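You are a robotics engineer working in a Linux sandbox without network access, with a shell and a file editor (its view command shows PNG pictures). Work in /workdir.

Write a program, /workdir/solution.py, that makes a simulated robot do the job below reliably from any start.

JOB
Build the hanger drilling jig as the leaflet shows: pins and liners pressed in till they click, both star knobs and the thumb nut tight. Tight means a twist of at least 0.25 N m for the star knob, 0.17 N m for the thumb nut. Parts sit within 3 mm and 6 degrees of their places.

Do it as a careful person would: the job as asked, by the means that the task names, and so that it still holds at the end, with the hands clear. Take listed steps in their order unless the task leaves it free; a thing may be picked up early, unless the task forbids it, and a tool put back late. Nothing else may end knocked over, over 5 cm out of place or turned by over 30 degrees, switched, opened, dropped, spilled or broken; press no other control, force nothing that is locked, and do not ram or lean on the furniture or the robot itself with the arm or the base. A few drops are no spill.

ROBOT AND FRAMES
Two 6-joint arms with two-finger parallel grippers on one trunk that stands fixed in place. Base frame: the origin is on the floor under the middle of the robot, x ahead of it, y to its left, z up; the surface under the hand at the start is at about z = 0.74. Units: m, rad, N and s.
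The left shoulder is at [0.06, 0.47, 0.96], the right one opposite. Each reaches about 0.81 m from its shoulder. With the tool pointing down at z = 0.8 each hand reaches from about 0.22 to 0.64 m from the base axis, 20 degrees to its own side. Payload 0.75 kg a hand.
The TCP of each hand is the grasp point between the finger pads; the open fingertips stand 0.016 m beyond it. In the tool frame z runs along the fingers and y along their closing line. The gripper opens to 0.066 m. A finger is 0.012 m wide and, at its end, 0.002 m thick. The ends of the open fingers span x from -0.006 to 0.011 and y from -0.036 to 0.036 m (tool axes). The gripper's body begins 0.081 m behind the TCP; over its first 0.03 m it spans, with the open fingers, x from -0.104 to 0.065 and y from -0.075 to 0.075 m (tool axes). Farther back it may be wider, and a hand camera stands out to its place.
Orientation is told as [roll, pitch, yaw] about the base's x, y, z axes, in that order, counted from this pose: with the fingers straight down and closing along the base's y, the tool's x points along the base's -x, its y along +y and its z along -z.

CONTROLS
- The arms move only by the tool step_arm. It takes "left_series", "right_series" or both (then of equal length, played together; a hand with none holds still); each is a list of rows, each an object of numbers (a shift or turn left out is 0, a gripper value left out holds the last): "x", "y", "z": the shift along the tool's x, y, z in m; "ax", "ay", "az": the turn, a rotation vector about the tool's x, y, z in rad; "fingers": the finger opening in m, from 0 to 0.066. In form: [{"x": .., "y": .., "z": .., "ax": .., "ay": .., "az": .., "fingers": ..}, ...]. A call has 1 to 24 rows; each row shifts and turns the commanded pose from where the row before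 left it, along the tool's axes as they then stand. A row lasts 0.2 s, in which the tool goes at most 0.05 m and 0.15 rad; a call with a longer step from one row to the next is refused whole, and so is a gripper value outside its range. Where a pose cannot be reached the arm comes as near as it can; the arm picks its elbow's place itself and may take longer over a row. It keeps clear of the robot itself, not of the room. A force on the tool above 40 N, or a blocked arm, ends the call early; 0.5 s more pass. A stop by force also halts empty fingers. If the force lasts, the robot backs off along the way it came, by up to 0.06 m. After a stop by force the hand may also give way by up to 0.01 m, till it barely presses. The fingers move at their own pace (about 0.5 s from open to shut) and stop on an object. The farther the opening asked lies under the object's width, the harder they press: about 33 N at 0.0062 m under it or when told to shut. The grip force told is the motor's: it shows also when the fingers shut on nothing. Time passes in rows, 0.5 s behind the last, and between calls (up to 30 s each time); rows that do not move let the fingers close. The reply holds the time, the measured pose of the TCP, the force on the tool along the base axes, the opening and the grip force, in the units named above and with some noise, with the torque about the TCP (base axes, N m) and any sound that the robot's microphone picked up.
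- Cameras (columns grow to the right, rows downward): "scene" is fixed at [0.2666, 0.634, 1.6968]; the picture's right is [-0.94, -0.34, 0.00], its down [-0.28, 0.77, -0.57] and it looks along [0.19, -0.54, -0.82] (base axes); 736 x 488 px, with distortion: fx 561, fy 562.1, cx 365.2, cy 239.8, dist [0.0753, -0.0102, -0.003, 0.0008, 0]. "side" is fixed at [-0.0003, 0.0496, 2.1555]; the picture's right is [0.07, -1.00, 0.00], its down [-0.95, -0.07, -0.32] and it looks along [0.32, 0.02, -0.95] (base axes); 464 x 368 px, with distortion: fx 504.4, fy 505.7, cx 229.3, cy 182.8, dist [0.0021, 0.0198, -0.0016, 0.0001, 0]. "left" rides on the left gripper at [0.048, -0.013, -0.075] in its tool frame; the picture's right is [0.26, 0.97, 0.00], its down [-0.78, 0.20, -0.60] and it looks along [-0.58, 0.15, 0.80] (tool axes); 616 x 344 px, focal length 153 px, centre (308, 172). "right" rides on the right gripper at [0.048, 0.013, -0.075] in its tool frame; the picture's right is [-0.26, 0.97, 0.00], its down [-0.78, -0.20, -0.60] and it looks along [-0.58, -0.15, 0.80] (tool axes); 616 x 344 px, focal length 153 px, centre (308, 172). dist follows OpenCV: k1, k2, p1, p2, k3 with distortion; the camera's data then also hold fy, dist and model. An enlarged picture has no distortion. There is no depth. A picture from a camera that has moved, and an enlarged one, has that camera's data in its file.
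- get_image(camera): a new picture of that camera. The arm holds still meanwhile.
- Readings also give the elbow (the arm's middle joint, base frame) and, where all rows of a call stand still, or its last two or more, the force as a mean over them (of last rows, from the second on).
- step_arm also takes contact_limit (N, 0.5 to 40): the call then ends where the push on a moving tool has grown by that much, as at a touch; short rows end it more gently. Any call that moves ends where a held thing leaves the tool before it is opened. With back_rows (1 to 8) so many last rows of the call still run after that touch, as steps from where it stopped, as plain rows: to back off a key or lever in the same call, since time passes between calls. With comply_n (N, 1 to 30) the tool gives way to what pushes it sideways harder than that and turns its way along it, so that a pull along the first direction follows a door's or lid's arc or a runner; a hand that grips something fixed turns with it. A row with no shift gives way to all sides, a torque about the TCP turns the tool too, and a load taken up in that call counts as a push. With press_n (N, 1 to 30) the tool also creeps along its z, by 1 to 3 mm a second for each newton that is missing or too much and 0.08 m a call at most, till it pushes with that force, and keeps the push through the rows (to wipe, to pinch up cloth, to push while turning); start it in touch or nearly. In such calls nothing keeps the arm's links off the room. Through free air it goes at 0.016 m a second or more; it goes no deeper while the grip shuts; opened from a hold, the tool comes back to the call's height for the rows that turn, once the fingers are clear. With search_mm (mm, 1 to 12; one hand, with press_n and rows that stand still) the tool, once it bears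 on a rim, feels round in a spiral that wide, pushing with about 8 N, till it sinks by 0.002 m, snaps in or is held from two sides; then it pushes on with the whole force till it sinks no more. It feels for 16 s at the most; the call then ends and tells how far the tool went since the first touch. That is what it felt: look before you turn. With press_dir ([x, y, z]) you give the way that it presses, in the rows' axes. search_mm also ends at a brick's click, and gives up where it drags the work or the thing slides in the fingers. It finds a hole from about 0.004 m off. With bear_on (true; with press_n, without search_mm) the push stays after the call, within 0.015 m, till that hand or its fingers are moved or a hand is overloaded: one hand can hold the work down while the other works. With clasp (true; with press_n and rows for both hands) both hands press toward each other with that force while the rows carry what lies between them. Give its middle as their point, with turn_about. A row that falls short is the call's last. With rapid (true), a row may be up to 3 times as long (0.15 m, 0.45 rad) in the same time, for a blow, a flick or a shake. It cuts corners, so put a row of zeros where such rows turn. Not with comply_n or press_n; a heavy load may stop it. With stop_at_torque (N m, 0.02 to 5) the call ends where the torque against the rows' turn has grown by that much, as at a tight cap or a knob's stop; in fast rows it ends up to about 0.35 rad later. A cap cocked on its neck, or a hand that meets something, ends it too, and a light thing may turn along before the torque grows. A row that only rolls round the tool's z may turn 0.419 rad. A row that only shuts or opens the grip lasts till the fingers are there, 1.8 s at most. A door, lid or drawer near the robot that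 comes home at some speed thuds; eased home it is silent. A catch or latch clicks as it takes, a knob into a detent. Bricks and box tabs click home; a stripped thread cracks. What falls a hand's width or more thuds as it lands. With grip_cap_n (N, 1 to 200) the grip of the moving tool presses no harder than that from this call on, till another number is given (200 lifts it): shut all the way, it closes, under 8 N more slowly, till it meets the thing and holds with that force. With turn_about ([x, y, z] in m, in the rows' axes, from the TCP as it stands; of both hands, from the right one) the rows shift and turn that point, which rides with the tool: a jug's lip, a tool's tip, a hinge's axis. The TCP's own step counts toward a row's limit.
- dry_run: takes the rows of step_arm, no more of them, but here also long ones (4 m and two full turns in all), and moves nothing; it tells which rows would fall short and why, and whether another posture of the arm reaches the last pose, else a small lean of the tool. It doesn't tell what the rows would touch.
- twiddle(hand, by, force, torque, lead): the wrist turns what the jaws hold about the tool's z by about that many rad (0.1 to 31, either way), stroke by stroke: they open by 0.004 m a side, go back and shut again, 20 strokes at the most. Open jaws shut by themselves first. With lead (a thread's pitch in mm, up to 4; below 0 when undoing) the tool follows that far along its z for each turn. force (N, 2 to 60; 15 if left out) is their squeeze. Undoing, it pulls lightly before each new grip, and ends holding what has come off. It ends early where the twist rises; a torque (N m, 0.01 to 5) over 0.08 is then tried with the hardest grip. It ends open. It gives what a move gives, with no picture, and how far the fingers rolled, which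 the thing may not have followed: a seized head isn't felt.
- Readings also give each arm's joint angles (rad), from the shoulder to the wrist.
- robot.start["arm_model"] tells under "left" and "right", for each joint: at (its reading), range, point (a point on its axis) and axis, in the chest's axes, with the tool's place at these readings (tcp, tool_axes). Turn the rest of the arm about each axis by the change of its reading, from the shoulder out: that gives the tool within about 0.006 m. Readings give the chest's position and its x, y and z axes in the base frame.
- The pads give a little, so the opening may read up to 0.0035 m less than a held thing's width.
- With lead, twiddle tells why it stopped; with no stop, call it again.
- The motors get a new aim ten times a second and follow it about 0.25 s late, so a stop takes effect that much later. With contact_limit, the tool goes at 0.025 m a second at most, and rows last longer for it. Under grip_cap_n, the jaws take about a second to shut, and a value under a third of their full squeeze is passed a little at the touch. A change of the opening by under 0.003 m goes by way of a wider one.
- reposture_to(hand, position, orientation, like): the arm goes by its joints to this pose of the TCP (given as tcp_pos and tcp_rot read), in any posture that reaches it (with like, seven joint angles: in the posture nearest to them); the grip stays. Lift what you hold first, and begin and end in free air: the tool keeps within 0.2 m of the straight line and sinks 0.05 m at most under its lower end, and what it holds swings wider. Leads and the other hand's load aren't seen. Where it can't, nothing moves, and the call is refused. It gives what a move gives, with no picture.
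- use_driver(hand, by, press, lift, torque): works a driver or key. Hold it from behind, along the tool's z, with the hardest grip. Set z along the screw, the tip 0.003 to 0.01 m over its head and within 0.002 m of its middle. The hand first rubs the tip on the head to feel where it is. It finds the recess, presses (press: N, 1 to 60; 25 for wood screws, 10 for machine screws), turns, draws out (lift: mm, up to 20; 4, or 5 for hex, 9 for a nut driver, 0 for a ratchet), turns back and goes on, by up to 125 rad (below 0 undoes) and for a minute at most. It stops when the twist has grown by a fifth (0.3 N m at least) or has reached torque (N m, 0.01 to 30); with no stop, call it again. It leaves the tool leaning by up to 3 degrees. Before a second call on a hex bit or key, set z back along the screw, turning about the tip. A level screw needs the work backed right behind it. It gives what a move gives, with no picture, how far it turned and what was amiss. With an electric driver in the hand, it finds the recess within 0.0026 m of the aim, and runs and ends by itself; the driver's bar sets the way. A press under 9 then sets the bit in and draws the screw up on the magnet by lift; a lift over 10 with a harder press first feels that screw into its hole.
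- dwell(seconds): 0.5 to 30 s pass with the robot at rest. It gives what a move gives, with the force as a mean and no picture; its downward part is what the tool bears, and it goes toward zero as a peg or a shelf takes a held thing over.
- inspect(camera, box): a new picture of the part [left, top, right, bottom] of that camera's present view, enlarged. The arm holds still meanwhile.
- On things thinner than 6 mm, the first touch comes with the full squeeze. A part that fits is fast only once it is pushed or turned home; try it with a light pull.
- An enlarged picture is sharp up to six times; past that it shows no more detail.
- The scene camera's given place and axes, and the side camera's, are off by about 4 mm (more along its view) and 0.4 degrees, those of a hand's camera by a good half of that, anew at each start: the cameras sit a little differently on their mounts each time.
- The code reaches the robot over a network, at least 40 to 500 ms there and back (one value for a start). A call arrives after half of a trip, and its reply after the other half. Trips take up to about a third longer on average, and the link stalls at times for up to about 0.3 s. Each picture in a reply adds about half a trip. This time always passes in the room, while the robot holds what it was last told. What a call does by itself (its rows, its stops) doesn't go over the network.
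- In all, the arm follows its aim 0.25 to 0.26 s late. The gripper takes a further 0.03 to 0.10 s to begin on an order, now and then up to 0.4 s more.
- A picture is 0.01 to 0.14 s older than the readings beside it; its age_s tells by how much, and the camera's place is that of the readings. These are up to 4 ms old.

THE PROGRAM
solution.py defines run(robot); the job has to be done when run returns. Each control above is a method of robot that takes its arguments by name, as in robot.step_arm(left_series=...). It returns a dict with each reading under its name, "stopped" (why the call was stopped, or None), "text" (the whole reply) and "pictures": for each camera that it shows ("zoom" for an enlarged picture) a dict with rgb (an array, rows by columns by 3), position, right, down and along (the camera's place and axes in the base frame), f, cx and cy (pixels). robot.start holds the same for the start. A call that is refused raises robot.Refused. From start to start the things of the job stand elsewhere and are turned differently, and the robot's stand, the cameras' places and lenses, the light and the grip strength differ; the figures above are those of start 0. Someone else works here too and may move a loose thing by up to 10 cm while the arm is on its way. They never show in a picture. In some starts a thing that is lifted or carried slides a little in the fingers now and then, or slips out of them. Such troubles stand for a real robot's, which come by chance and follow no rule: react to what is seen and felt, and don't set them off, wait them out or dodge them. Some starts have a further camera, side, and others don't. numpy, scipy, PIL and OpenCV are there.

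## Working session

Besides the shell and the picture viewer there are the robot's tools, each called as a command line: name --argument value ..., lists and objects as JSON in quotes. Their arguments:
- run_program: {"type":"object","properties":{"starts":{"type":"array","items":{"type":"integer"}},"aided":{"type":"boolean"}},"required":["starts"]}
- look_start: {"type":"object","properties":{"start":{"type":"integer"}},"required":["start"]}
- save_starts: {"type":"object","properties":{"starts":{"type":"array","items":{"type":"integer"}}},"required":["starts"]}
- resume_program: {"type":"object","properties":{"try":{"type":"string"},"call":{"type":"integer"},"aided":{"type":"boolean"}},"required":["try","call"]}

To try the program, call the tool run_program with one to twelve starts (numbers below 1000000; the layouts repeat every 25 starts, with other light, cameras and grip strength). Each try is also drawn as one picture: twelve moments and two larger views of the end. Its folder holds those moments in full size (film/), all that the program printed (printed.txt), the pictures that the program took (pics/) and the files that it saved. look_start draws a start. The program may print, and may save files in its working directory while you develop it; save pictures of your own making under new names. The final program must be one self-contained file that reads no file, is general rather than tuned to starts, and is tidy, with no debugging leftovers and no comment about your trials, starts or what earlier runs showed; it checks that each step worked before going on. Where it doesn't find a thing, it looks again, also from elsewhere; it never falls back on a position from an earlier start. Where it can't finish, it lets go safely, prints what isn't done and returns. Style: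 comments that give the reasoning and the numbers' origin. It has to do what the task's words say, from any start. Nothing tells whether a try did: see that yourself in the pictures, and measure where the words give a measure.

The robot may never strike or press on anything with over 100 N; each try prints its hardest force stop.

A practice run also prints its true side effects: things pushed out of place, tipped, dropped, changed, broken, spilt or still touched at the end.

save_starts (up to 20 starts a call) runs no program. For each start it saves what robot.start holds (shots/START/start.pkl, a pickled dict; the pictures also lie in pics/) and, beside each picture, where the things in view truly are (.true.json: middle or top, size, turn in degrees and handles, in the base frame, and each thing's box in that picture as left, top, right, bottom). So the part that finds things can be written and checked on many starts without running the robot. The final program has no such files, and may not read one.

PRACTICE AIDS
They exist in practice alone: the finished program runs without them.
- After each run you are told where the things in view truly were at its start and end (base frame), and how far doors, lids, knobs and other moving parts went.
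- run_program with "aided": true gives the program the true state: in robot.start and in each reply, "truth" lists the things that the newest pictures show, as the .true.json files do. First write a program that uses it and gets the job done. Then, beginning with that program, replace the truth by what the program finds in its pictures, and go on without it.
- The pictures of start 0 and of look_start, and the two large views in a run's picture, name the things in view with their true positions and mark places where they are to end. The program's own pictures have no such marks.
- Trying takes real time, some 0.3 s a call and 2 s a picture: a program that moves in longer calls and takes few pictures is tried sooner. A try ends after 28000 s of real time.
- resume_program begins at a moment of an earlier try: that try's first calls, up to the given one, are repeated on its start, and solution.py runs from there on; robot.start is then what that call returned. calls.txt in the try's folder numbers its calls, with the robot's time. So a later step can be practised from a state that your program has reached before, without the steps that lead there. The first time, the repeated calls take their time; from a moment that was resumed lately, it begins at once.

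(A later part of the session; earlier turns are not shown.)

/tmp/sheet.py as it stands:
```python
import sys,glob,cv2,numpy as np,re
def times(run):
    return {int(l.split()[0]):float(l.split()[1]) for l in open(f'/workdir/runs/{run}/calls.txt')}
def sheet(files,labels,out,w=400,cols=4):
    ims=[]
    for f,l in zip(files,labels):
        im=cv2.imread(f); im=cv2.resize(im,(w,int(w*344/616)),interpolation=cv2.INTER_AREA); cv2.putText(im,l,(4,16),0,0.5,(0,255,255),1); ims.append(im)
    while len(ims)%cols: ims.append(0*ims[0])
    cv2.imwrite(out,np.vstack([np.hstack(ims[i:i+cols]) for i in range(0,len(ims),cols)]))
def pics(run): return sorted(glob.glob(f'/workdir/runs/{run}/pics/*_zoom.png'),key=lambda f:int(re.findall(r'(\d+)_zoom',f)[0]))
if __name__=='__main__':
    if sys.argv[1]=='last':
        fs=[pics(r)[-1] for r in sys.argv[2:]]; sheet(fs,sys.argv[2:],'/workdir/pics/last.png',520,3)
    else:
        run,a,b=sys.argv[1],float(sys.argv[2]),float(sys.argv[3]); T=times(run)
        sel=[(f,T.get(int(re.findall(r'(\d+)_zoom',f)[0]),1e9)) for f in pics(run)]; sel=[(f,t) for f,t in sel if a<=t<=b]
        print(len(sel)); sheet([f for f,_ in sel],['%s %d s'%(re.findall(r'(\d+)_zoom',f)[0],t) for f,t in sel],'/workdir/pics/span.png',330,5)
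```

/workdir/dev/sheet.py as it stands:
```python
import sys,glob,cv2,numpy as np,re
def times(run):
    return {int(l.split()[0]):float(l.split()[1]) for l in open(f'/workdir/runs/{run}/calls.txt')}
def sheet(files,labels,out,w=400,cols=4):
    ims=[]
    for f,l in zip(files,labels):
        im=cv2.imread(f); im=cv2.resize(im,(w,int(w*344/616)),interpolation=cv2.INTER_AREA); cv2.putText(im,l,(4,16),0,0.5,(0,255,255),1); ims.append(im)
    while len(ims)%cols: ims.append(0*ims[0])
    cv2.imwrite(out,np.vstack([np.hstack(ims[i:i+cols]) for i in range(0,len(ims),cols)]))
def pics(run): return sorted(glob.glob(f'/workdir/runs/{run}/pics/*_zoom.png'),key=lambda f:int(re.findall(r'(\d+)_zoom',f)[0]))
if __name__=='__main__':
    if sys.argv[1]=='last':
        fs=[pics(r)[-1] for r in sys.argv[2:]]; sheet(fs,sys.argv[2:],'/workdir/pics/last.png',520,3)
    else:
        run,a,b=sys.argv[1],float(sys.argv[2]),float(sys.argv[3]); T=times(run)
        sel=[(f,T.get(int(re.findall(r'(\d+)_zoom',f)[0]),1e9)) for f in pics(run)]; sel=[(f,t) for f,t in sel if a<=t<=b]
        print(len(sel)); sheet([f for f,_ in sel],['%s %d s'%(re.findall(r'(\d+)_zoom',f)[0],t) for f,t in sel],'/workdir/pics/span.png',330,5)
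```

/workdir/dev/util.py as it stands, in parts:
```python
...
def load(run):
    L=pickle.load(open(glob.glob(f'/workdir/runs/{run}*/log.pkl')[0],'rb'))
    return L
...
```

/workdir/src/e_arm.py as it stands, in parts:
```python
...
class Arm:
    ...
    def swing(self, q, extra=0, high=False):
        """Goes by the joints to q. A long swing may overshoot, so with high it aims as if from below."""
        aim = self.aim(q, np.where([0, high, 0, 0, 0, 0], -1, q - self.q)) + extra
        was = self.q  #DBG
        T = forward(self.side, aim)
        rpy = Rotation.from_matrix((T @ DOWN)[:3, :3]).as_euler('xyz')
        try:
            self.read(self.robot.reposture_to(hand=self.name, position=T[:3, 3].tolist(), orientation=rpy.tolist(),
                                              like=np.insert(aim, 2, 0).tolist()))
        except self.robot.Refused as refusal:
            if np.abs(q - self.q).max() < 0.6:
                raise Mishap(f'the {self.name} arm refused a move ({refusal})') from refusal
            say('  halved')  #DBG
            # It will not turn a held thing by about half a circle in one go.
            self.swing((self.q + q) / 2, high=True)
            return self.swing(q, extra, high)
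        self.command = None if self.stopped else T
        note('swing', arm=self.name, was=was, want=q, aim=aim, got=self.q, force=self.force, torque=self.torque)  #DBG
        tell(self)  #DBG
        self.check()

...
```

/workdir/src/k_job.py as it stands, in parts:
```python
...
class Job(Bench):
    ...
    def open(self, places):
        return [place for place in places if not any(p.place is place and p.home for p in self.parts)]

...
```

run_program --starts '[505,504,508,510,514,516]' --aided false

```text
start 505: the program ran to its end; ended at 929 s after 512 calls; force stops 0; side effects: none; picture: runs/047_start505/film.png
truly, at the start (base frame, m): backing strip middle [0.325, 0.023, 0.746], turned 122.0 degrees; guide plate middle [0.515, 0.215, 0.758], turned 2.0 degrees; riser block middle [0.343, 0.264, 0.764], turned -147.0 degrees; thick washer middle [0.657, -0.321, 0.744], turned -49.0 degrees; drill bushing middle [0.381, -0.086, 0.758], turned -161.0 degrees; riser block middle [0.344, 0.182, 0.764], turned 109.0 degrees; thick washer middle [0.656, -0.14, 0.744], turned 76.0 degrees; drill bushing middle [0.464, -0.16, 0.758], turned -77.0 degrees; keeper bar middle [0.331, -0.374, 0.751], turned 72.0 degrees; stop pin middle [0.518, -0.292, 0.772], turned 32.0 degrees; star knob middle [0.301, -0.208, 0.754], turned 180.0 degrees; brass liner middle [0.354, -0.144, 0.75], turned 164.0 degrees; stop pin middle [0.293, -0.313, 0.76], turned -131.0 degrees; star knob middle [0.436, -0.385, 0.754], turned -2.0 degrees; brass liner middle [0.622, -0.05, 0.75], turned 18.0 degrees; thumb nut middle [0.393, -0.305, 0.749], turned 123.0 degrees
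truly, at the end (base frame, m): backing strip middle [0.52, -0.03, 0.752], turned 90.0 degrees; guide plate middle [0.52, -0.03, 0.822], turned -90.0 degrees; riser block middle [0.519, 0.055, 0.779], turned -90.0 degrees; thick washer middle [0.52, -0.114, 0.82], turned -50.0 degrees; drill bushing middle [0.381, -0.086, 0.758], turned -161.0 degrees; riser block middle [0.52, -0.115, 0.779], turned 90.0 degrees; thick washer middle [0.52, 0.055, 0.82], turned 52.0 degrees; drill bushing middle [0.464, -0.16, 0.758], turned -77.0 degrees; keeper bar middle [0.331, -0.374, 0.751], turned 72.0 degrees; stop pin middle [0.59, 0.015, 0.766], turned -3.0 degrees; star knob middle [0.519, 0.054, 0.838], turned -53.0 degrees; brass liner middle [0.475, -0.03, 0.814], turned -115.0 degrees; stop pin middle [0.59, -0.075, 0.766], turned 71.0 degrees; star knob middle [0.519, -0.114, 0.838], turned -120.0 degrees; brass liner middle [0.68, 0.0, 0.75], turned 18.0 degrees; thumb nut middle [0.393, -0.305, 0.749], turned 123.0 degrees
Trying again: the liner is not where it was.
Giving up: no way was found to bring the liner to its place.
Not done: liner, bushing, bushing, keeper bar, thumb nut.

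start 504: the program ran to its end; ended at 1494 s after 891 calls; force stops 0; side effects: none; picture: runs/047_start504/film.png
truly, at the start (base frame, m): backing strip middle [0.348, 0.108, 0.746], turned -35.0 degrees; guide plate middle [0.533, 0.348, 0.758], turned 123.0 degrees; riser block middle [0.334, 0.244, 0.764], turned -170.0 degrees; thick washer middle [0.566, -0.282, 0.744], turned -26.0 degrees; drill bushing middle [0.677, -0.217, 0.758], turned 98.0 degrees; riser block middle [0.325, 0.377, 0.764], turned -36.0 degrees; thick washer middle [0.389, -0.19, 0.744], turned 105.0 degrees; drill bushing middle [0.609, -0.088, 0.758], turned 82.0 degrees; keeper bar middle [0.335, -0.115, 0.751], turned 69.0 degrees; stop pin middle [0.496, -0.082, 0.748], turned 0.0 degrees; star knob middle [0.3, -0.179, 0.754], turned 16.0 degrees; brass liner middle [0.622, 0.095, 0.75], turned 3.0 degrees; stop pin middle [0.595, -0.233, 0.76], turned -86.0 degrees; star knob middle [0.297, -0.265, 0.754], turned 161.0 degrees; brass liner middle [0.357, -0.259, 0.75], turned -70.0 degrees; thumb nut middle [0.434, -0.25, 0.749], turned -111.0 degrees
truly, at the end (base frame, m): backing strip middle [0.52, 0.07, 0.752], turned 90.0 degrees; guide plate middle [0.52, 0.07, 0.822], turned 90.0 degrees; riser block middle [0.519, 0.155, 0.779], turned -90.0 degrees; thick washer middle [0.52, -0.015, 0.82], turned 28.0 degrees; drill bushing middle [0.475, 0.07, 0.824], turned 132.0 degrees; riser block middle [0.52, -0.015, 0.779], turned 90.0 degrees; thick washer middle [0.519, 0.155, 0.82], turned 104.0 degrees; drill bushing middle [0.565, 0.069, 0.824], turned -159.0 degrees; keeper bar middle [0.52, 0.07, 0.824], turned 91.0 degrees;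 stop pin middle [0.589, 0.114, 0.766], turned 13.0 degrees; star knob middle [0.519, 0.156, 0.838], turned -126.0 degrees; brass liner middle [0.565, 0.07, 0.814], turned -7.0 degrees; stop pin middle [0.59, 0.025, 0.766], turned -115.0 degrees; star knob middle [0.52, -0.016, 0.838], turned 23.0 degrees; brass liner middle [0.475, 0.07, 0.814], turned 1.0 degrees; thumb nut middle [0.52, 0.07, 0.843], turned -165.0 degrees
Trying again: the riser slipped out.
The jig is built.

start 508: the program ran to its end; ended at 1224 s after 794 calls; force stops 0; side effects: none; picture: runs/047_start508/film.png
truly, at the start (base frame, m): backing strip middle [0.311, 0.166, 0.746], turned 23.0 degrees; guide plate middle [0.529, 0.213, 0.758], turned -24.0 degrees; riser block middle [0.501, 0.351, 0.764], turned -80.0 degrees; thick washer middle [0.518, -0.344, 0.744], turned -49.0 degrees; drill bushing middle [0.59, -0.338, 0.758], turned 174.0 degrees; riser block middle [0.316, 0.332, 0.764], turned -156.0 degrees; thick washer middle [0.289, -0.146, 0.744], turned 174.0 degrees; drill bushing middle [0.31, -0.261, 0.758], turned -100.0 degrees; keeper bar middle [0.356, -0.026, 0.751], turned -173.0 degrees; stop pin middle [0.491, 0.011, 0.766], turned -176.0 degrees; star knob middle [0.415, -0.32, 0.754], turned 124.0 degrees; brass liner middle [0.603, -0.282, 0.75], turned -94.0 degrees; stop pin middle [0.421, 0.032, 0.76], turned -64.0 degrees; star knob middle [0.706, -0.309, 0.754], turned -150.0 degrees; brass liner middle [0.439, -0.111, 0.75], turned -43.0 degrees; thumb nut middle [0.39, -0.138, 0.749], turned 15.0 degrees
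truly, at the end (base frame, m): backing strip middle [0.521, 0.019, 0.752], turned -90.0 degrees; guide plate middle [0.52, 0.02, 0.822], turned -90.0 degrees; riser block middle [0.52, 0.105, 0.779], turned -90.0 degrees; thick washer middle [0.52, -0.064, 0.82], turned 31.0 degrees; drill bushing middle [0.475, 0.021, 0.824], turned 121.0 degrees; riser block middle [0.519, -0.065, 0.779], turned -90.0 degrees; thick washer middle [0.521, 0.105, 0.82], turned 180.0 degrees; drill bushing middle [0.565, 0.02, 0.824], turned -27.0 degrees; keeper bar middle [0.52, 0.02, 0.824], turned -91.0 degrees; stop pin middle [0.59, -0.025, 0.766], turned 171.0 degrees; star knob middle [0.521, -0.066, 0.838], turned 28.0 degrees; brass liner middle [0.475, 0.021, 0.814], turned -131.0 degrees; stop pin middle [0.589, 0.064, 0.767], turned -62.0 degrees; star knob middle [0.521, 0.104, 0.838], turned 29.0 degrees; brass liner middle [0.565, 0.02, 0.814], turned -142.0 degrees; thumb nut middle [0.52, 0.02, 0.843], turned 5.0 degrees
The jig is built.

start 510: the program ran to its end; ended at 1254 s after 759 calls; force stops 0; side effects: none; picture: runs/047_start510/film.png
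truly, at the start (base frame, m): backing strip middle [0.329, 0.161, 0.746], turned -143.0 degrees; guide plate middle [0.494, 0.309, 0.758], turned -85.0 degrees; riser block middle [0.344, 0.327, 0.764], turned 132.0 degrees; thick washer middle [0.353, 0.009, 0.744], turned 71.0 degrees; drill bushing middle [0.278, -0.166, 0.758], turned -54.0 degrees; riser block middle [0.304, 0.404, 0.764], turned -135.0 degrees; thick washer middle [0.331, 0.058, 0.744], turned 27.0 degrees; drill bushing middle [0.701, -0.283, 0.758], turned -80.0 degrees; keeper bar middle [0.276, -0.325, 0.751], turned 174.0 degrees; stop pin middle [0.473, -0.3, 0.76], turned 130.0 degrees; star knob middle [0.369, -0.06, 0.754], turned 87.0 degrees; brass liner middle [0.417, 0.021, 0.75], turned -172.0 degrees; stop pin middle [0.433, -0.078, 0.76], turned 14.0 degrees; star knob middle [0.565, -0.326, 0.754], turned -121.0 degrees; brass liner middle [0.335, -0.13, 0.75], turned 141.0 degrees; thumb nut middle [0.412, -0.262, 0.749], turned -28.0 degrees
truly, at the end (base frame, m): backing strip middle [0.52, 0.07, 0.752], turned 90.0 degrees; guide plate middle [0.52, 0.07, 0.822], turned -90.0 degrees; riser block middle [0.519, -0.015, 0.779], turned -90.0 degrees; thick washer middle [0.521, -0.015, 0.82], turned 105.0 degrees; drill bushing middle [0.565, 0.07, 0.824], turned -40.0 degrees; riser block middle [0.52, 0.156, 0.779], turned -90.0 degrees; thick washer middle [0.52, 0.155, 0.82], turned 23.0 degrees; drill bushing middle [0.475, 0.071, 0.824], turned -91.0 degrees; keeper bar middle [0.52, 0.07, 0.824], turned 90.0 degrees; stop pin middle [0.59, 0.025, 0.766], turned -165.0 degrees; star knob middle [0.52, 0.156, 0.838], turned 169.0 degrees; brass liner middle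 [0.565, 0.07, 0.814], turned 51.0 degrees; stop pin middle [0.59, 0.115, 0.766], turned -8.0 degrees; star knob middle [0.52, -0.014, 0.838], turned 167.0 degrees; brass liner middle [0.475, 0.07, 0.814], turned 146.0 degrees; thumb nut middle [0.52, 0.07, 0.843], turned 30.0 degrees
Trying again: the liner slipped out.
The jig is built.

start 514: the program ran to its end; ended at 1353 s after 718 calls; force stops 0; side effects: none; picture: runs/047_start514/film.png
truly, at the start (base frame, m): backing strip middle [0.35, 0.185, 0.746], turned -4.0 degrees; guide plate middle [0.497, 0.4, 0.758], turned 1.0 degrees; riser block middle [0.306, 0.301, 0.764], turned -159.0 degrees; thick washer middle [0.262, -0.275, 0.744], turned 123.0 degrees; drill bushing middle [0.62, 0.066, 0.758], turned 61.0 degrees; riser block middle [0.5, 0.286, 0.764], turned -48.0 degrees; thick washer middle [0.62, -0.229, 0.744], turned 27.0 degrees; drill bushing middle [0.343, -0.197, 0.758], turned 21.0 degrees; keeper bar middle [0.356, 0.015, 0.751], turned -92.0 degrees; stop pin middle [0.352, -0.118, 0.76], turned 55.0 degrees; star knob middle [0.334, 0.072, 0.754], turned -114.0 degrees; brass liner middle [0.27, 0.144, 0.75], turned -160.0 degrees; stop pin middle [0.575, -0.242, 0.76], turned 118.0 degrees; star knob middle [0.413, 0.158, 0.754], turned 88.0 degrees; brass liner middle [0.38, -0.059, 0.75], turned 149.0 degrees; thumb nut middle [0.323, -0.045, 0.749], turned -118.0 degrees
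truly, at the end (base frame, m): backing strip middle [0.52, 0.12, 0.752], turned 90.0 degrees; guide plate middle [0.52, 0.12, 0.822], turned 90.0 degrees; riser block middle [0.52, 0.205, 0.779], turned -90.0 degrees; thick washer middle [0.519, 0.035, 0.82], turned -29.0 degrees; drill bushing middle [0.566, 0.119, 0.824], turned 16.0 degrees; riser block middle [0.519, 0.035, 0.779], turned -90.0 degrees; thick washer middle [0.52, 0.205, 0.82], turned 50.0 degrees; drill bushing middle [0.475, 0.119, 0.824], turned 77.0 degrees; keeper bar middle [0.52, 0.12, 0.824], turned -90.0 degrees; stop pin middle [0.59, 0.165, 0.766], turned 57.0 degrees; star knob middle [0.519, 0.034, 0.838], turned -54.0 degrees; brass liner middle [0.565, 0.12, 0.814], turned 160.0 degrees; stop pin middle [0.59, 0.075, 0.766], turned -147.0 degrees; star knob middle [0.52, 0.206, 0.838], turned 164.0 degrees; brass liner middle [0.475, 0.12, 0.814], turned -72.0 degrees; thumb nut middle [0.52, 0.12, 0.843], turned -121.0 degrees
Trying again: the riser is not where it was.
The jig is built.

start 516: the program ran to its end; ended at 1264 s after 819 calls; force stops 0; side effects: none; picture: runs/047_start516/film.png
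truly, at the start (base frame, m): backing strip middle [0.309, 0.192, 0.746], turned -177.0 degrees; guide plate middle [0.517, 0.27, 0.758], turned -32.0 degrees; riser block middle [0.313, 0.35, 0.764], turned 96.0 degrees; thick washer middle [0.391, 0.121, 0.744], turned 135.0 degrees; drill bushing middle [0.473, -0.189, 0.763], turned -53.0 degrees; riser block middle [0.399, 0.009, 0.764], turned -15.0 degrees; thick washer middle [0.398, -0.069, 0.744], turned 3.0 degrees; drill bushing middle [0.488, -0.058, 0.758], turned -88.0 degrees; keeper bar middle [0.402, -0.266, 0.751], turned -61.0 degrees; stop pin middle [0.579, -0.245, 0.76], turned -30.0 degrees; star knob middle [0.373, -0.202, 0.754], turned -94.0 degrees; brass liner middle [0.347, -0.001, 0.75], turned 66.0 degrees; stop pin middle [0.563, -0.08, 0.76], turned 99.0 degrees; star knob middle [0.509, -0.311, 0.754], turned 36.0 degrees; brass liner middle [0.682, -0.174, 0.75], turned -146.0 degrees; thumb nut middle [0.268, -0.133, 0.749], turned 144.0 degrees
truly, at the end (base frame, m): backing strip middle [0.521, 0.07, 0.752], turned -90.0 degrees; guide plate middle [0.521, 0.069, 0.822], turned -90.0 degrees; riser block middle [0.52, 0.155, 0.779], turned 90.0 degrees; thick washer middle [0.52, 0.155, 0.82], turned 130.0 degrees; drill bushing middle [0.476, 0.07, 0.824], turned 22.0 degrees; riser block middle [0.52, -0.015, 0.779], turned -91.0 degrees; thick washer middle [0.52, -0.015, 0.82], turned 27.0 degrees; drill bushing middle [0.566, 0.069, 0.824], turned -41.0 degrees; keeper bar middle [0.52, 0.069, 0.824], turned -90.0 degrees; stop pin middle [0.59, 0.025, 0.766], turned 60.0 degrees; star knob middle [0.52, 0.154, 0.838], turned 22.0 degrees; brass liner middle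 [0.566, 0.069, 0.814], turned 140.0 degrees; stop pin middle [0.589, 0.115, 0.766], turned 178.0 degrees; star knob middle [0.519, -0.014, 0.838], turned -129.0 degrees; brass liner middle [0.476, 0.069, 0.814], turned -138.0 degrees; thumb nut middle [0.193, -0.077, 0.057], turned -13.0 degrees
Trying again: the thumb nut slipped out.
Giving up: not found: thumb nut.
Not done: thumb nut.
```

```bash
cd /workdir; python3 - <<'E'
import sys,json,re; sys.path.insert(0,'dev')
from sheet import *
import numpy as np
run='047_start516'; P=pics(run); C=[l.split() for l in open(f'runs/{run}/calls.txt')]
ins=[c for c in C if c[3]=='inspect']; print(len(P),len(ins))
k=[i for i,c in enumerate(ins) if float(c[1])>960][:20]
for i in k:
    j=json.load(open(P[i].replace('.png','.json'))); print(ins[i][:2],np.round(j['position'],3),np.round(j['along'],2))
sheet([P[i] for i in k],['%s %s s'%tuple(ins[i][:2]) for i in k],'pics/span.png',330,5)
print(' '.join('%s:%s:%s'%(c[0],c[1],c[3][:4]) for c in C if 1000<float(c[1])<1130))
E
sed -n '/^def travel/,$p' src/f_room.py | head -5
```

```text
175 175
['609', '970.1'] [ 0.404 -0.143  0.877] [ 0.75 -0.5  -0.43]
['619', '980.5'] [0.413 0.016 0.936] [ 0.69  0.62 -0.37]
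['628', '990.1'] [0.414 0.014 0.926] [ 0.69  0.61 -0.4 ]
['632', '1003.9'] [ 0.357 -0.276  0.875] [ 0.58  0.17 -0.8 ]
['640', '1012.3'] [0.277 0.005 0.868] [ 0.57 -0.1  -0.81]
['646', '1022.8'] [ 0.248 -0.034  0.877] [ 0.78  0.1  -0.62]
['654', '1031.5'] [0.458 0.054 0.952] [ 0.79  0.12 -0.6 ]
['661', '1043.2'] [0.455 0.05  0.936] [ 0.76  0.13 -0.63]
['665', '1049.7'] [ 0.312 -0.071  0.855] [-0.46 -0.84 -0.29]
['677', '1065.6'] [ 0.157 -0.09   1.067] [ 0.73 -0.35 -0.59]
['678', '1065.7'] [ 0.157 -0.09   1.067] [ 0.73 -0.35 -0.59]
['681', '1068.2'] [ 0.16  -0.182  1.057] [ 0.75  0.34 -0.57]
['682', '1068.3'] [ 0.16  -0.182  1.057] [ 0.75  0.34 -0.57]
['685', '1071.2'] [ 0.235 -0.239  1.057] [ 0.24  0.81 -0.53]
['686', '1071.3'] [ 0.235 -0.239  1.056] [ 0.24  0.81 -0.53]
['689', '1073.9'] [ 0.326 -0.222  1.064] [-0.44  0.74 -0.52]
['690', '1074.0'] [ 0.326 -0.222  1.064] [-0.44  0.74 -0.52]
['694', '1101.6'] [0.535 0.248 1.025] [ 0.16 -0.84 -0.52]
['697', '1104.4'] [0.496 0.163 1.015] [ 0.79 -0.33 -0.51]
['700', '1107.1'] [0.458 0.092 1.026] [ 0.69  0.47 -0.55]
629:1001.0:repo 630:1002.8:repo 631:1003.9:dwel 632:1003.9:insp 633:1005.3:step 634:1006.8:step 635:1007.8:step 636:1008.9:step 637:1010.4:repo 638:1011.2:repo 639:1012.3:dwel 640:1012.3:insp 641:1014.0:step 642:1016.2:step 643:1018.9:repo 644:1021.5:repo 645:1022.6:dwel 646:1022.8:insp 647:1024.5:step 648:1026.1:step 649:1027.2:step 650:1028.4:step 651:1029.6:repo 652:1030.5:repo 653:1031.5:dwel 654:1031.5:insp 655:1033.2:step 656:1034.8:step 657:1036.3:step 658:1040.0:step 659:1042.0:step 660:1043.2:dwel 661:1043.2:insp 662:1046.4:repo 663:1048.6:repo 664:1049.7:dwel 665:1049.7:insp 666:1051.4:step 667:1052.2:repo 668:1054.3:step 669:1055.1:repo 670:1056.0:step 671:1057.2:step 672:1058.1:step 673:1059.1:step 674:1061.7:repo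 675:1064.5:repo 676:1065.5:dwel 677:1065.6:insp 678:1065.7:insp 679:1067.2:repo 680:1068.2:dwel 681:1068.2:insp 682:1068.3:insp 683:1070.1:repo 684:1071.2:dwel 685:1071.2:insp 686:1071.3:insp 687:1072.8:repo 688:1073.8:dwel 689:1073.9:insp 690:1074.0:insp 691:1098.3:repo 692:1100.5:repo 693:1101.5:dwel 694:1101.6:insp 695:1103.3:repo 696:1104.3:dwel 697:1104.4:insp 698:1106.0:repo 699:1107.1:dwel 700:1107.1:insp 701:1115.2:repo 702:1116.2:dwel 703:1116.3:insp 704:1116.3:insp 705:1117.4:repo 706:1118.5:dwel 707:1118.5:insp 708:1118.7:insp 709:1120.0:repo 710:1121.0:dwel 711:1121.1:insp 712:1121.1:insp 713:1122.7:repo 714:1123.8:dwel 715:1123.8:insp 716:1123.9:insp 717:1125.1:repo 718:1126.1:dwel 719:1126.2:insp 720:1126.5:insp 721:1129.2:repo
def travel(arm, q, relief):
    """Goes to q by the joints, with a stop or two at which the shoulder is raised if things are in the way.

    The way is kept low, so that a part that slips out does not fall far.
    """
```

View /workdir/pics/span.png

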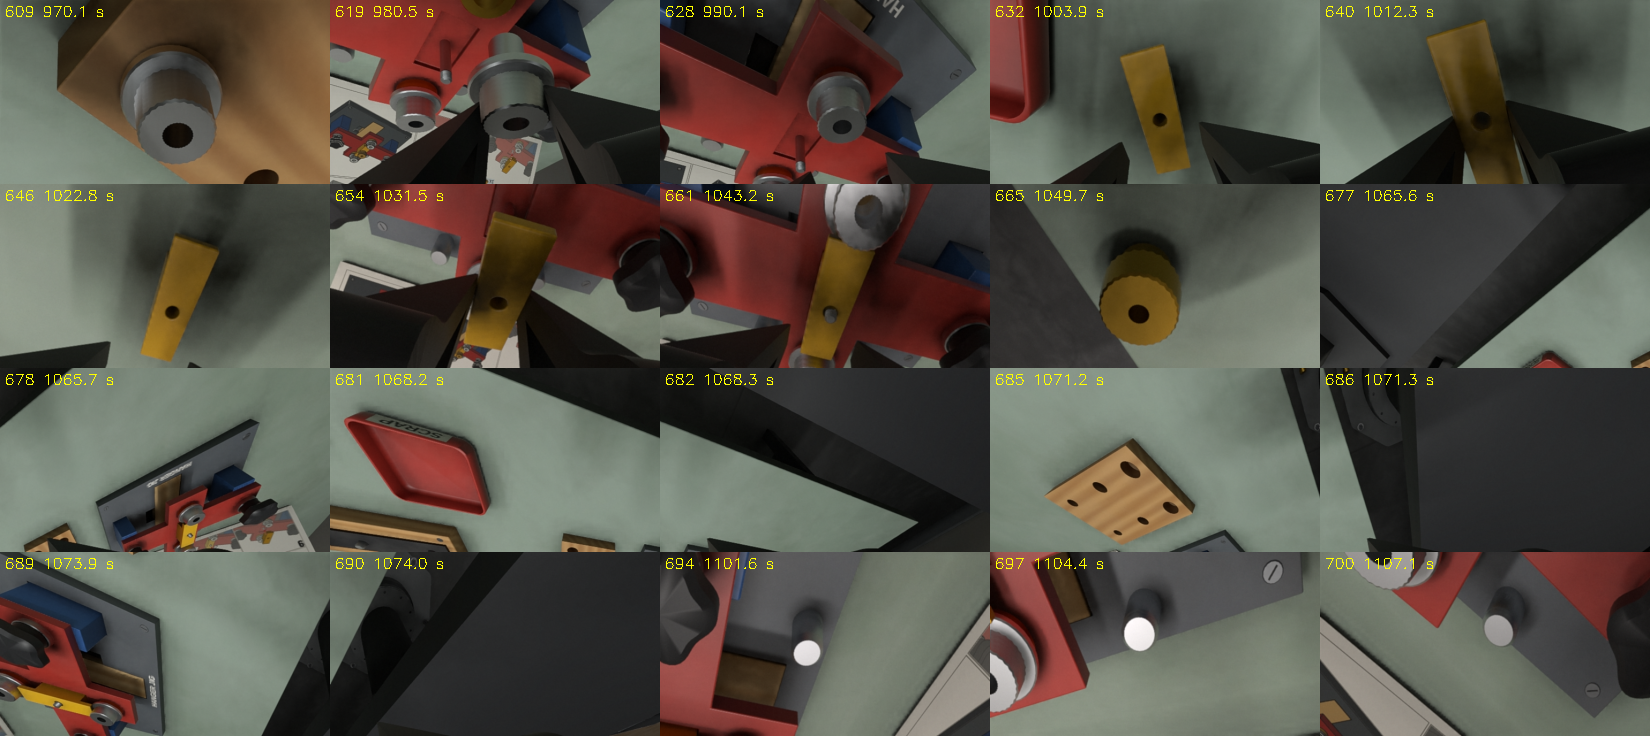

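View /workdir/runs/047_start516/film.png

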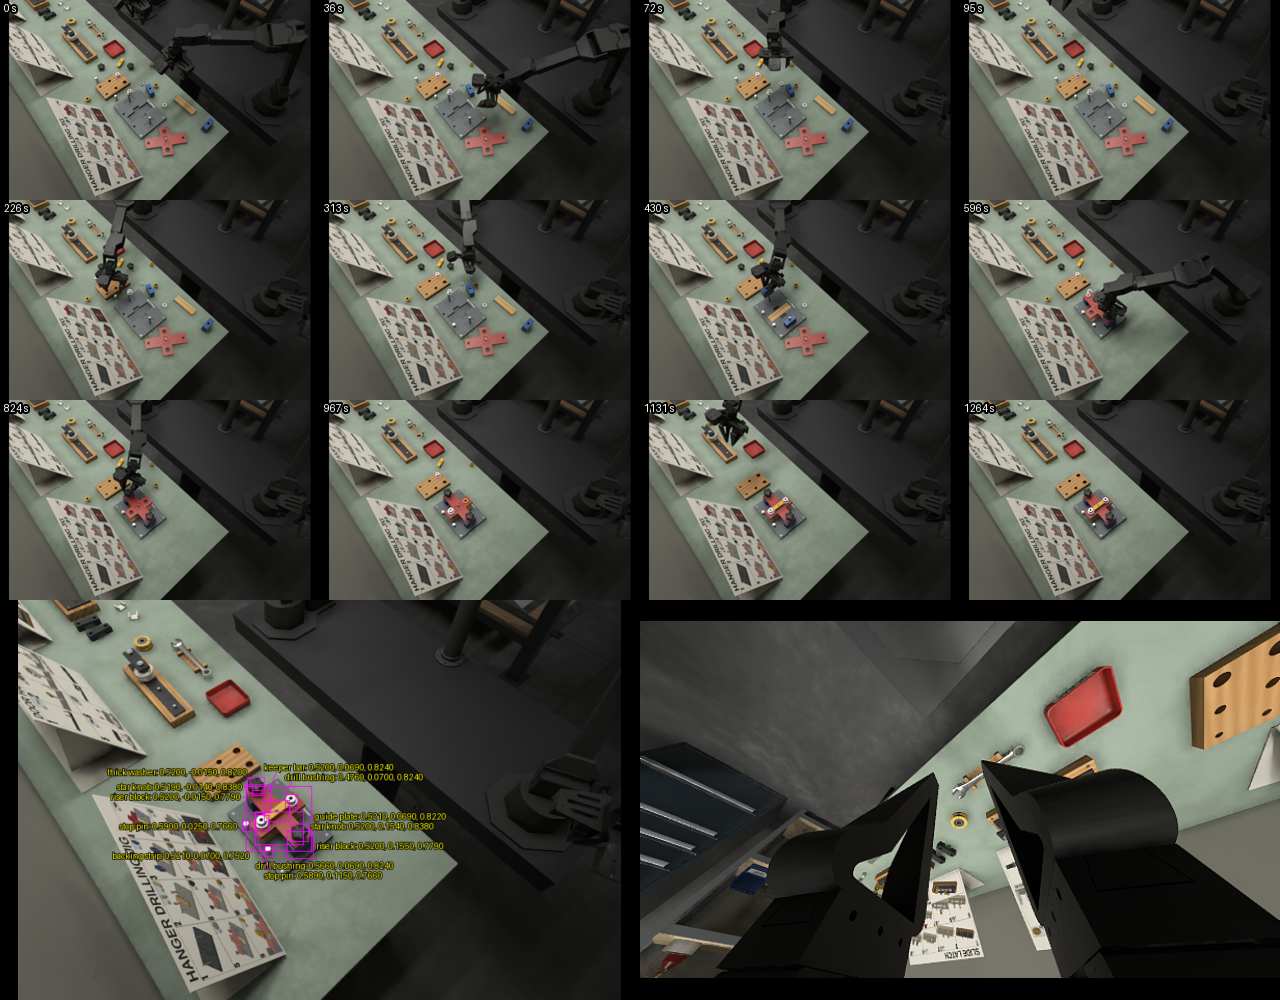

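run_program --starts '[500,506,512,515,518,521]' --aided false

```text
start 500: the program ran to its end; ended at 2183 s after 1075 calls; force stops 0; side effects: none; picture: runs/048_start500/film.png
truly, at the start (base frame, m): backing strip middle [0.374, 0.149, 0.746], turned 105.0 degrees; guide plate middle [0.585, 0.393, 0.758], turned 172.0 degrees; riser block middle [0.379, 0.369, 0.764], turned -1.0 degrees; thick washer middle [0.341, -0.191, 0.744], turned -39.0 degrees; drill bushing middle [0.685, -0.151, 0.756], turned -58.0 degrees; riser block middle [0.449, 0.238, 0.764], turned -5.0 degrees; thick washer middle [0.471, 0.107, 0.744], turned -178.0 degrees; drill bushing middle [0.553, -0.25, 0.758], turned 35.0 degrees; keeper bar middle [0.521, -0.019, 0.751], turned 94.0 degrees; stop pin middle [0.686, 0.212, 0.76], turned 21.0 degrees; star knob middle [0.399, -0.116, 0.754], turned 56.0 degrees; brass liner middle [0.427, -0.03, 0.75], turned -120.0 degrees; stop pin middle [0.492, -0.205, 0.76], turned 67.0 degrees; star knob middle [0.348, -0.05, 0.754], turned -97.0 degrees; brass liner middle [0.613, -0.19, 0.75], turned -50.0 degrees; thumb nut middle [0.409, 0.038, 0.749], turned -148.0 degrees
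truly, at the end (base frame, m): backing strip middle [0.57, 0.12, 0.752], turned 90.0 degrees; guide plate middle [0.57, 0.12, 0.822], turned 90.0 degrees; riser block middle [0.57, 0.205, 0.779], turned -90.0 degrees; thick washer middle [0.571, 0.035, 0.82], turned 1.0 degrees; drill bushing middle [0.616, 0.12, 0.823], turned -152.0 degrees; riser block middle [0.569, 0.035, 0.779], turned 90.0 degrees; thick washer middle [0.57, 0.205, 0.82], turned -129.0 degrees; drill bushing middle [0.526, 0.12, 0.824], turned -4.0 degrees; keeper bar middle [0.571, 0.12, 0.824], turned 91.0 degrees; stop pin middle [0.64, 0.165, 0.766], turned 78.0 degrees; star knob middle [0.569, 0.036, 0.838], turned -122.0 degrees; brass liner middle [0.615, 0.12, 0.814], turned -69.0 degrees; stop pin middle [0.639, 0.075, 0.766], turned 112.0 degrees; star knob middle [0.569, 0.206, 0.838], turned -123.0 degrees; brass liner middle [0.525, 0.12, 0.814], turned -83.0 degrees; thumb nut middle [0.57, 0.12, 0.843], turned 122.0 degrees
Trying again: the stop pin slipped out.
Trying again: the star knob slipped out.
Trying again: the star knob is not where it was.
Trying again: the star knob is not where it was.
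The jig is built.

start 506: the program ran to its end; ended at 1223 s after 734 calls; force stops 0; side effects: none; picture: runs/048_start506/film.png
truly, at the start (base frame, m): backing strip middle [0.309, -0.084, 0.746], turned 156.0 degrees; guide plate middle [0.539, 0.233, 0.758], turned -2.0 degrees; riser block middle [0.305, 0.254, 0.764], turned -71.0 degrees; thick washer middle [0.286, -0.334, 0.744], turned -107.0 degrees; drill bushing middle [0.563, -0.17, 0.756], turned 104.0 degrees; riser block middle [0.393, 0.192, 0.764], turned -166.0 degrees; thick washer middle [0.409, -0.158, 0.744], turned 91.0 degrees; drill bushing middle [0.329, -0.26, 0.758], turned 166.0 degrees; keeper bar middle [0.319, 0.171, 0.751], turned -176.0 degrees; stop pin middle [0.555, -0.024, 0.766], turned 164.0 degrees; star knob middle [0.557, -0.395, 0.754], turned -161.0 degrees; brass liner middle [0.619, -0.123, 0.75], turned 11.0 degrees; stop pin middle [0.384, -0.196, 0.748], turned 146.0 degrees; star knob middle [0.349, -0.337, 0.754], turned -145.0 degrees; brass liner middle [0.368, -0.087, 0.75], turned -174.0 degrees; thumb nut middle [0.395, -0.223, 0.749], turned 61.0 degrees
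truly, at the end (base frame, m): backing strip middle [0.52, -0.03, 0.752], turned -90.0 degrees; guide plate middle [0.52, -0.03, 0.822], turned -90.0 degrees; riser block middle [0.519, 0.055, 0.779], turned -90.0 degrees; thick washer middle [0.52, -0.115, 0.82], turned -8.0 degrees; drill bushing middle [0.565, -0.03, 0.824], turned 154.0 degrees; riser block middle [0.519, -0.115, 0.779], turned -90.0 degrees; thick washer middle [0.52, 0.055, 0.82], turned 64.0 degrees; drill bushing middle [0.475, -0.03, 0.824], turned 101.0 degrees; keeper bar middle [0.52, -0.03, 0.824], turned 89.0 degrees; stop pin middle [0.59, 0.014, 0.766], turned -160.0 degrees; star knob middle [0.52, -0.116, 0.838], turned 22.0 degrees; brass liner middle [0.565, -0.03, 0.814], turned 114.0 degrees; stop pin middle [0.589, -0.074, 0.766], turned 72.0 degrees; star knob middle [0.519, 0.054, 0.838], turned -62.0 degrees; brass liner middle [0.475, -0.03, 0.814], turned 102.0 degrees; thumb nut middle [0.52, -0.03, 0.843], turned 96.0 degrees
The jig is built.

start 512: the program ran to its end; ended at 1178 s after 649 calls; force stops 0; side effects: none; picture: runs/048_start512/film.png
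truly, at the start (base frame, m): backing strip middle [0.331, 0.081, 0.746], turned -24.0 degrees; guide plate middle [0.521, 0.201, 0.758], turned 49.0 degrees; riser block middle [0.352, 0.227, 0.764], turned -6.0 degrees; thick washer middle [0.428, -0.227, 0.744], turned -178.0 degrees; drill bushing middle [0.722, -0.269, 0.758], turned 24.0 degrees; riser block middle [0.366, -0.17, 0.764], turned 35.0 degrees; thick washer middle [0.276, -0.102, 0.744], turned 133.0 degrees; drill bushing middle [0.294, -0.214, 0.758], turned 4.0 degrees; keeper bar middle [0.349, -0.281, 0.751], turned 101.0 degrees; stop pin middle [0.576, -0.154, 0.759], turned -103.0 degrees; star knob middle [0.414, -0.012, 0.754], turned -95.0 degrees; brass liner middle [0.36, -0.052, 0.75], turned 94.0 degrees; stop pin middle [0.489, -0.35, 0.76], turned -14.0 degrees; star knob middle [0.533, -0.43, 0.754], turned -110.0 degrees; brass liner middle [0.42, -0.369, 0.75], turned -11.0 degrees; thumb nut middle [0.616, -0.407, 0.749], turned 9.0 degrees
truly, at the end (base frame, m): backing strip middle [0.519, -0.03, 0.752], turned -90.0 degrees; guide plate middle [0.52, -0.031, 0.822], turned 90.0 degrees; riser block middle [0.52, 0.055, 0.779], turned 90.0 degrees; thick washer middle [0.52, -0.115, 0.82], turned -52.0 degrees; drill bushing middle [0.476, -0.03, 0.824], turned 24.0 degrees; riser block middle [0.52, -0.115, 0.779], turned -90.0 degrees; thick washer middle [0.52, 0.055, 0.82], turned 177.0 degrees; drill bushing middle [0.566, -0.031, 0.824], turned -59.0 degrees; keeper bar middle [0.52, -0.031, 0.824], turned -90.0 degrees; stop pin middle [0.59, 0.014, 0.766], turned -161.0 degrees; star knob middle [0.519, 0.054, 0.838], turned -46.0 degrees; brass liner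 middle [0.565, -0.031, 0.814], turned 127.0 degrees; stop pin middle [0.589, -0.075, 0.766], turned -63.0 degrees; star knob middle [0.521, -0.115, 0.838], turned 98.0 degrees; brass liner middle [0.475, -0.031, 0.814], turned 103.0 degrees; thumb nut middle [0.52, -0.031, 0.843], turned -49.0 degrees
The jig is built.

start 515: the program ran to its end; ended at 1438 s after 692 calls; force stops 0; side effects: none; picture: runs/048_start515/film.png
truly, at the start (base frame, m): backing strip middle [0.323, 0.099, 0.746], turned 72.0 degrees; guide plate middle [0.537, 0.198, 0.758], turned -99.0 degrees; riser block middle [0.411, 0.221, 0.764], turned -15.0 degrees; thick washer middle [0.405, -0.018, 0.744], turned 9.0 degrees; drill bushing middle [0.335, -0.142, 0.758], turned 84.0 degrees; riser block middle [0.324, 0.221, 0.764], turned -84.0 degrees; thick washer middle [0.423, -0.35, 0.744], turned 17.0 degrees; drill bushing middle [0.394, -0.12, 0.758], turned 169.0 degrees; keeper bar middle [0.308, -0.233, 0.751], turned 109.0 degrees; stop pin middle [0.41, -0.189, 0.76], turned -91.0 degrees; star knob middle [0.508, -0.406, 0.754], turned -39.0 degrees; brass liner middle [0.341, 0.078, 0.762], turned 59.0 degrees; stop pin middle [0.621, -0.134, 0.76], turned 143.0 degrees; star knob middle [0.722, -0.328, 0.754], turned 165.0 degrees; brass liner middle [0.615, -0.381, 0.75], turned 113.0 degrees; thumb nut middle [0.499, -0.169, 0.749], turned -63.0 degrees
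truly, at the end (base frame, m): backing strip middle [0.52, -0.03, 0.752], turned -90.0 degrees; guide plate middle [0.521, -0.031, 0.822], turned -90.0 degrees; riser block middle [0.52, -0.115, 0.779], turned 89.0 degrees; thick washer middle [0.52, 0.055, 0.82], turned -2.0 degrees; drill bushing middle [0.475, -0.031, 0.824], turned -1.0 degrees; riser block middle [0.519, 0.055, 0.779], turned -90.0 degrees; thick washer middle [0.519, -0.115, 0.82], turned 147.0 degrees; drill bushing middle [0.565, -0.031, 0.824], turned 101.0 degrees; keeper bar middle [0.52, -0.031, 0.824], turned -90.0 degrees; stop pin middle [0.589, -0.075, 0.766], turned 175.0 degrees; star knob middle [0.52, -0.114, 0.838], turned 165.0 degrees; brass liner middle [0.566, -0.031, 0.814], turned 73.0 degrees; stop pin middle [0.591, 0.015, 0.766], turned 111.0 degrees; star knob middle [0.519, 0.056, 0.838], turned -120.0 degrees; brass liner middle [0.476, -0.031, 0.814], turned -124.0 degrees; thumb nut middle [0.521, -0.031, 0.843], turned -162.0 degrees
The jig is built.

start 518: the program ran to its end; ended at 1418 s after 876 calls; force stops 0; side effects: none; picture: runs/048_start518/film.png
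truly, at the start (base frame, m): backing strip middle [0.335, 0.176, 0.746], turned 96.0 degrees; guide plate middle [0.529, 0.321, 0.758], turned -7.0 degrees; riser block middle [0.36, 0.303, 0.764], turned 41.0 degrees; thick washer middle [0.294, 0.097, 0.744], turned 131.0 degrees; drill bushing middle [0.619, 0.137, 0.758], turned 75.0 degrees; riser block middle [0.287, 0.313, 0.764], turned -25.0 degrees; thick washer middle [0.398, -0.073, 0.744], turned 119.0 degrees; drill bushing middle [0.349, -0.008, 0.758], turned -6.0 degrees; keeper bar middle [0.391, 0.096, 0.751], turned 8.0 degrees; stop pin middle [0.635, 0.079, 0.76], turned -8.0 degrees; star knob middle [0.518, -0.299, 0.754], turned -86.0 degrees; brass liner middle [0.329, -0.16, 0.75], turned -50.0 degrees; stop pin middle [0.488, -0.09, 0.76], turned -160.0 degrees; star knob middle [0.395, -0.183, 0.754], turned 94.0 degrees; brass liner middle [0.457, -0.296, 0.75], turned 50.0 degrees; thumb nut middle [0.344, -0.085, 0.749], turned -64.0 degrees
truly, at the end (base frame, m): backing strip middle [0.521, 0.07, 0.752], turned 90.0 degrees; guide plate middle [0.52, 0.071, 0.822], turned -90.0 degrees; riser block middle [0.52, -0.015, 0.779], turned -90.0 degrees; thick washer middle [0.52, 0.155, 0.82], turned 129.0 degrees; drill bushing middle [0.565, 0.071, 0.824], turned 21.0 degrees; riser block middle [0.52, 0.155, 0.779], turned -90.0 degrees; thick washer middle [0.52, -0.014, 0.82], turned -175.0 degrees; drill bushing middle [0.475, 0.07, 0.824], turned 25.0 degrees; keeper bar middle [0.52, 0.071, 0.824], turned 92.0 degrees; stop pin middle [0.589, 0.115, 0.766], turned -29.0 degrees; star knob middle [0.521, -0.015, 0.838], turned 93.0 degrees; brass liner middle [0.565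, 0.071, 0.814], turned -26.0 degrees; stop pin middle [0.59, 0.025, 0.766], turned -145.0 degrees; star knob middle [0.519, 0.156, 0.838], turned -122.0 degrees; brass liner middle [0.475, 0.071, 0.814], turned 151.0 degrees; thumb nut middle [0.52, 0.071, 0.843], turned 13.0 degrees
Trying again: the riser sits badly in the fingers.
Trying again: the washer slipped out.
Trying again: the thumb nut slipped out.
Trying again: the thumb nut is not where it was.
Trying again: the thumb nut is not where it was.
The jig is built.

start 521: the program ran to its end; ended at 1547 s after 876 calls; force stops 0; side effects: none; picture: runs/048_start521/film.png
truly, at the start (base frame, m): backing strip middle [0.322, 0.173, 0.746], turned 156.0 degrees; guide plate middle [0.524, 0.297, 0.758], turned -35.0 degrees; riser block middle [0.31, 0.283, 0.764], turned -76.0 degrees; thick washer middle [0.397, -0.297, 0.744], turned 33.0 degrees; drill bushing middle [0.303, 0.006, 0.758], turned 108.0 degrees; riser block middle [0.386, -0.019, 0.764], turned -170.0 degrees; thick washer middle [0.295, -0.066, 0.744], turned -34.0 degrees; drill bushing middle [0.577, -0.319, 0.758], turned 35.0 degrees; keeper bar middle [0.373, -0.098, 0.751], turned 80.0 degrees; stop pin middle [0.446, -0.126, 0.76], turned -139.0 degrees; star knob middle [0.386, -0.171, 0.754], turned 150.0 degrees; brass liner middle [0.487, 0.01, 0.756], turned -114.0 degrees; stop pin middle [0.317, -0.156, 0.76], turned 156.0 degrees; star knob middle [0.326, -0.275, 0.754], turned 86.0 degrees; brass liner middle [0.635, -0.133, 0.75], turned -122.0 degrees; thumb nut middle [0.489, -0.339, 0.749], turned 91.0 degrees
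truly, at the end (base frame, m): backing strip middle [0.52, 0.02, 0.752], turned 90.0 degrees; guide plate middle [0.52, 0.019, 0.822], turned -90.0 degrees; riser block middle [0.52, 0.105, 0.779], turned -90.0 degrees; thick washer middle [0.52, -0.065, 0.82], turned 101.0 degrees; drill bushing middle [0.566, 0.019, 0.824], turned -173.0 degrees; riser block middle [0.52, -0.065, 0.779], turned 90.0 degrees; thick washer middle [0.52, 0.105, 0.82], turned -8.0 degrees; drill bushing middle [0.476, 0.02, 0.824], turned -12.0 degrees; keeper bar middle [0.52, 0.019, 0.824], turned 90.0 degrees; stop pin middle [0.589, 0.065, 0.766], turned -162.0 degrees; star knob middle [0.519, 0.105, 0.838], turned -64.0 degrees; brass liner middle [0.565, 0.019, 0.814], turned -170.0 degrees; stop pin middle [0.59, -0.025, 0.766], turned 153.0 degrees; star knob middle [0.519, -0.064, 0.838], turned -125.0 degrees; brass liner middle [0.475, 0.019, 0.814], turned -121.0 degrees; thumb nut middle [0.52, 0.019, 0.843], turned 165.0 degrees
Trying again: the star knob is not where it was.
Trying again: the liner slipped out.
Trying again: the liner is not where it was.
Trying again: the liner is not where it was.
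Trying again: the liner is not where it was.
The jig is built.
```

```bash
cd /workdir; cmp solution.py dev/final_v2.py && echo same
```

```text
same
```

```bash
cd /workdir; python3 dev/sheet.py last 047_start508 047_start510 047_start514 047_start516 048_start500 048_start506 048_start512 048_start515 048_start518 048_start521; for r in runs/047_* runs/048_*; do cmp -s $r/solution.py solution.py && echo "$r same file, slips: $(grep -c 'slipped out' $r/printed.txt)"; done
```

```text
runs/047_start504 same file, slips: 1
runs/047_start505 same file, slips: 0
runs/047_start508 same file, slips: 0
runs/047_start510 same file, slips: 1
runs/047_start514 same file, slips: 0
runs/047_start516 same file, slips: 1
runs/048_start500 same file, slips: 2
runs/048_start506 same file, slips: 0
runs/048_start512 same file, slips: 0
runs/048_start515 same file, slips: 0
runs/048_start518 same file, slips: 2
runs/048_start521 same file, slips: 1
```

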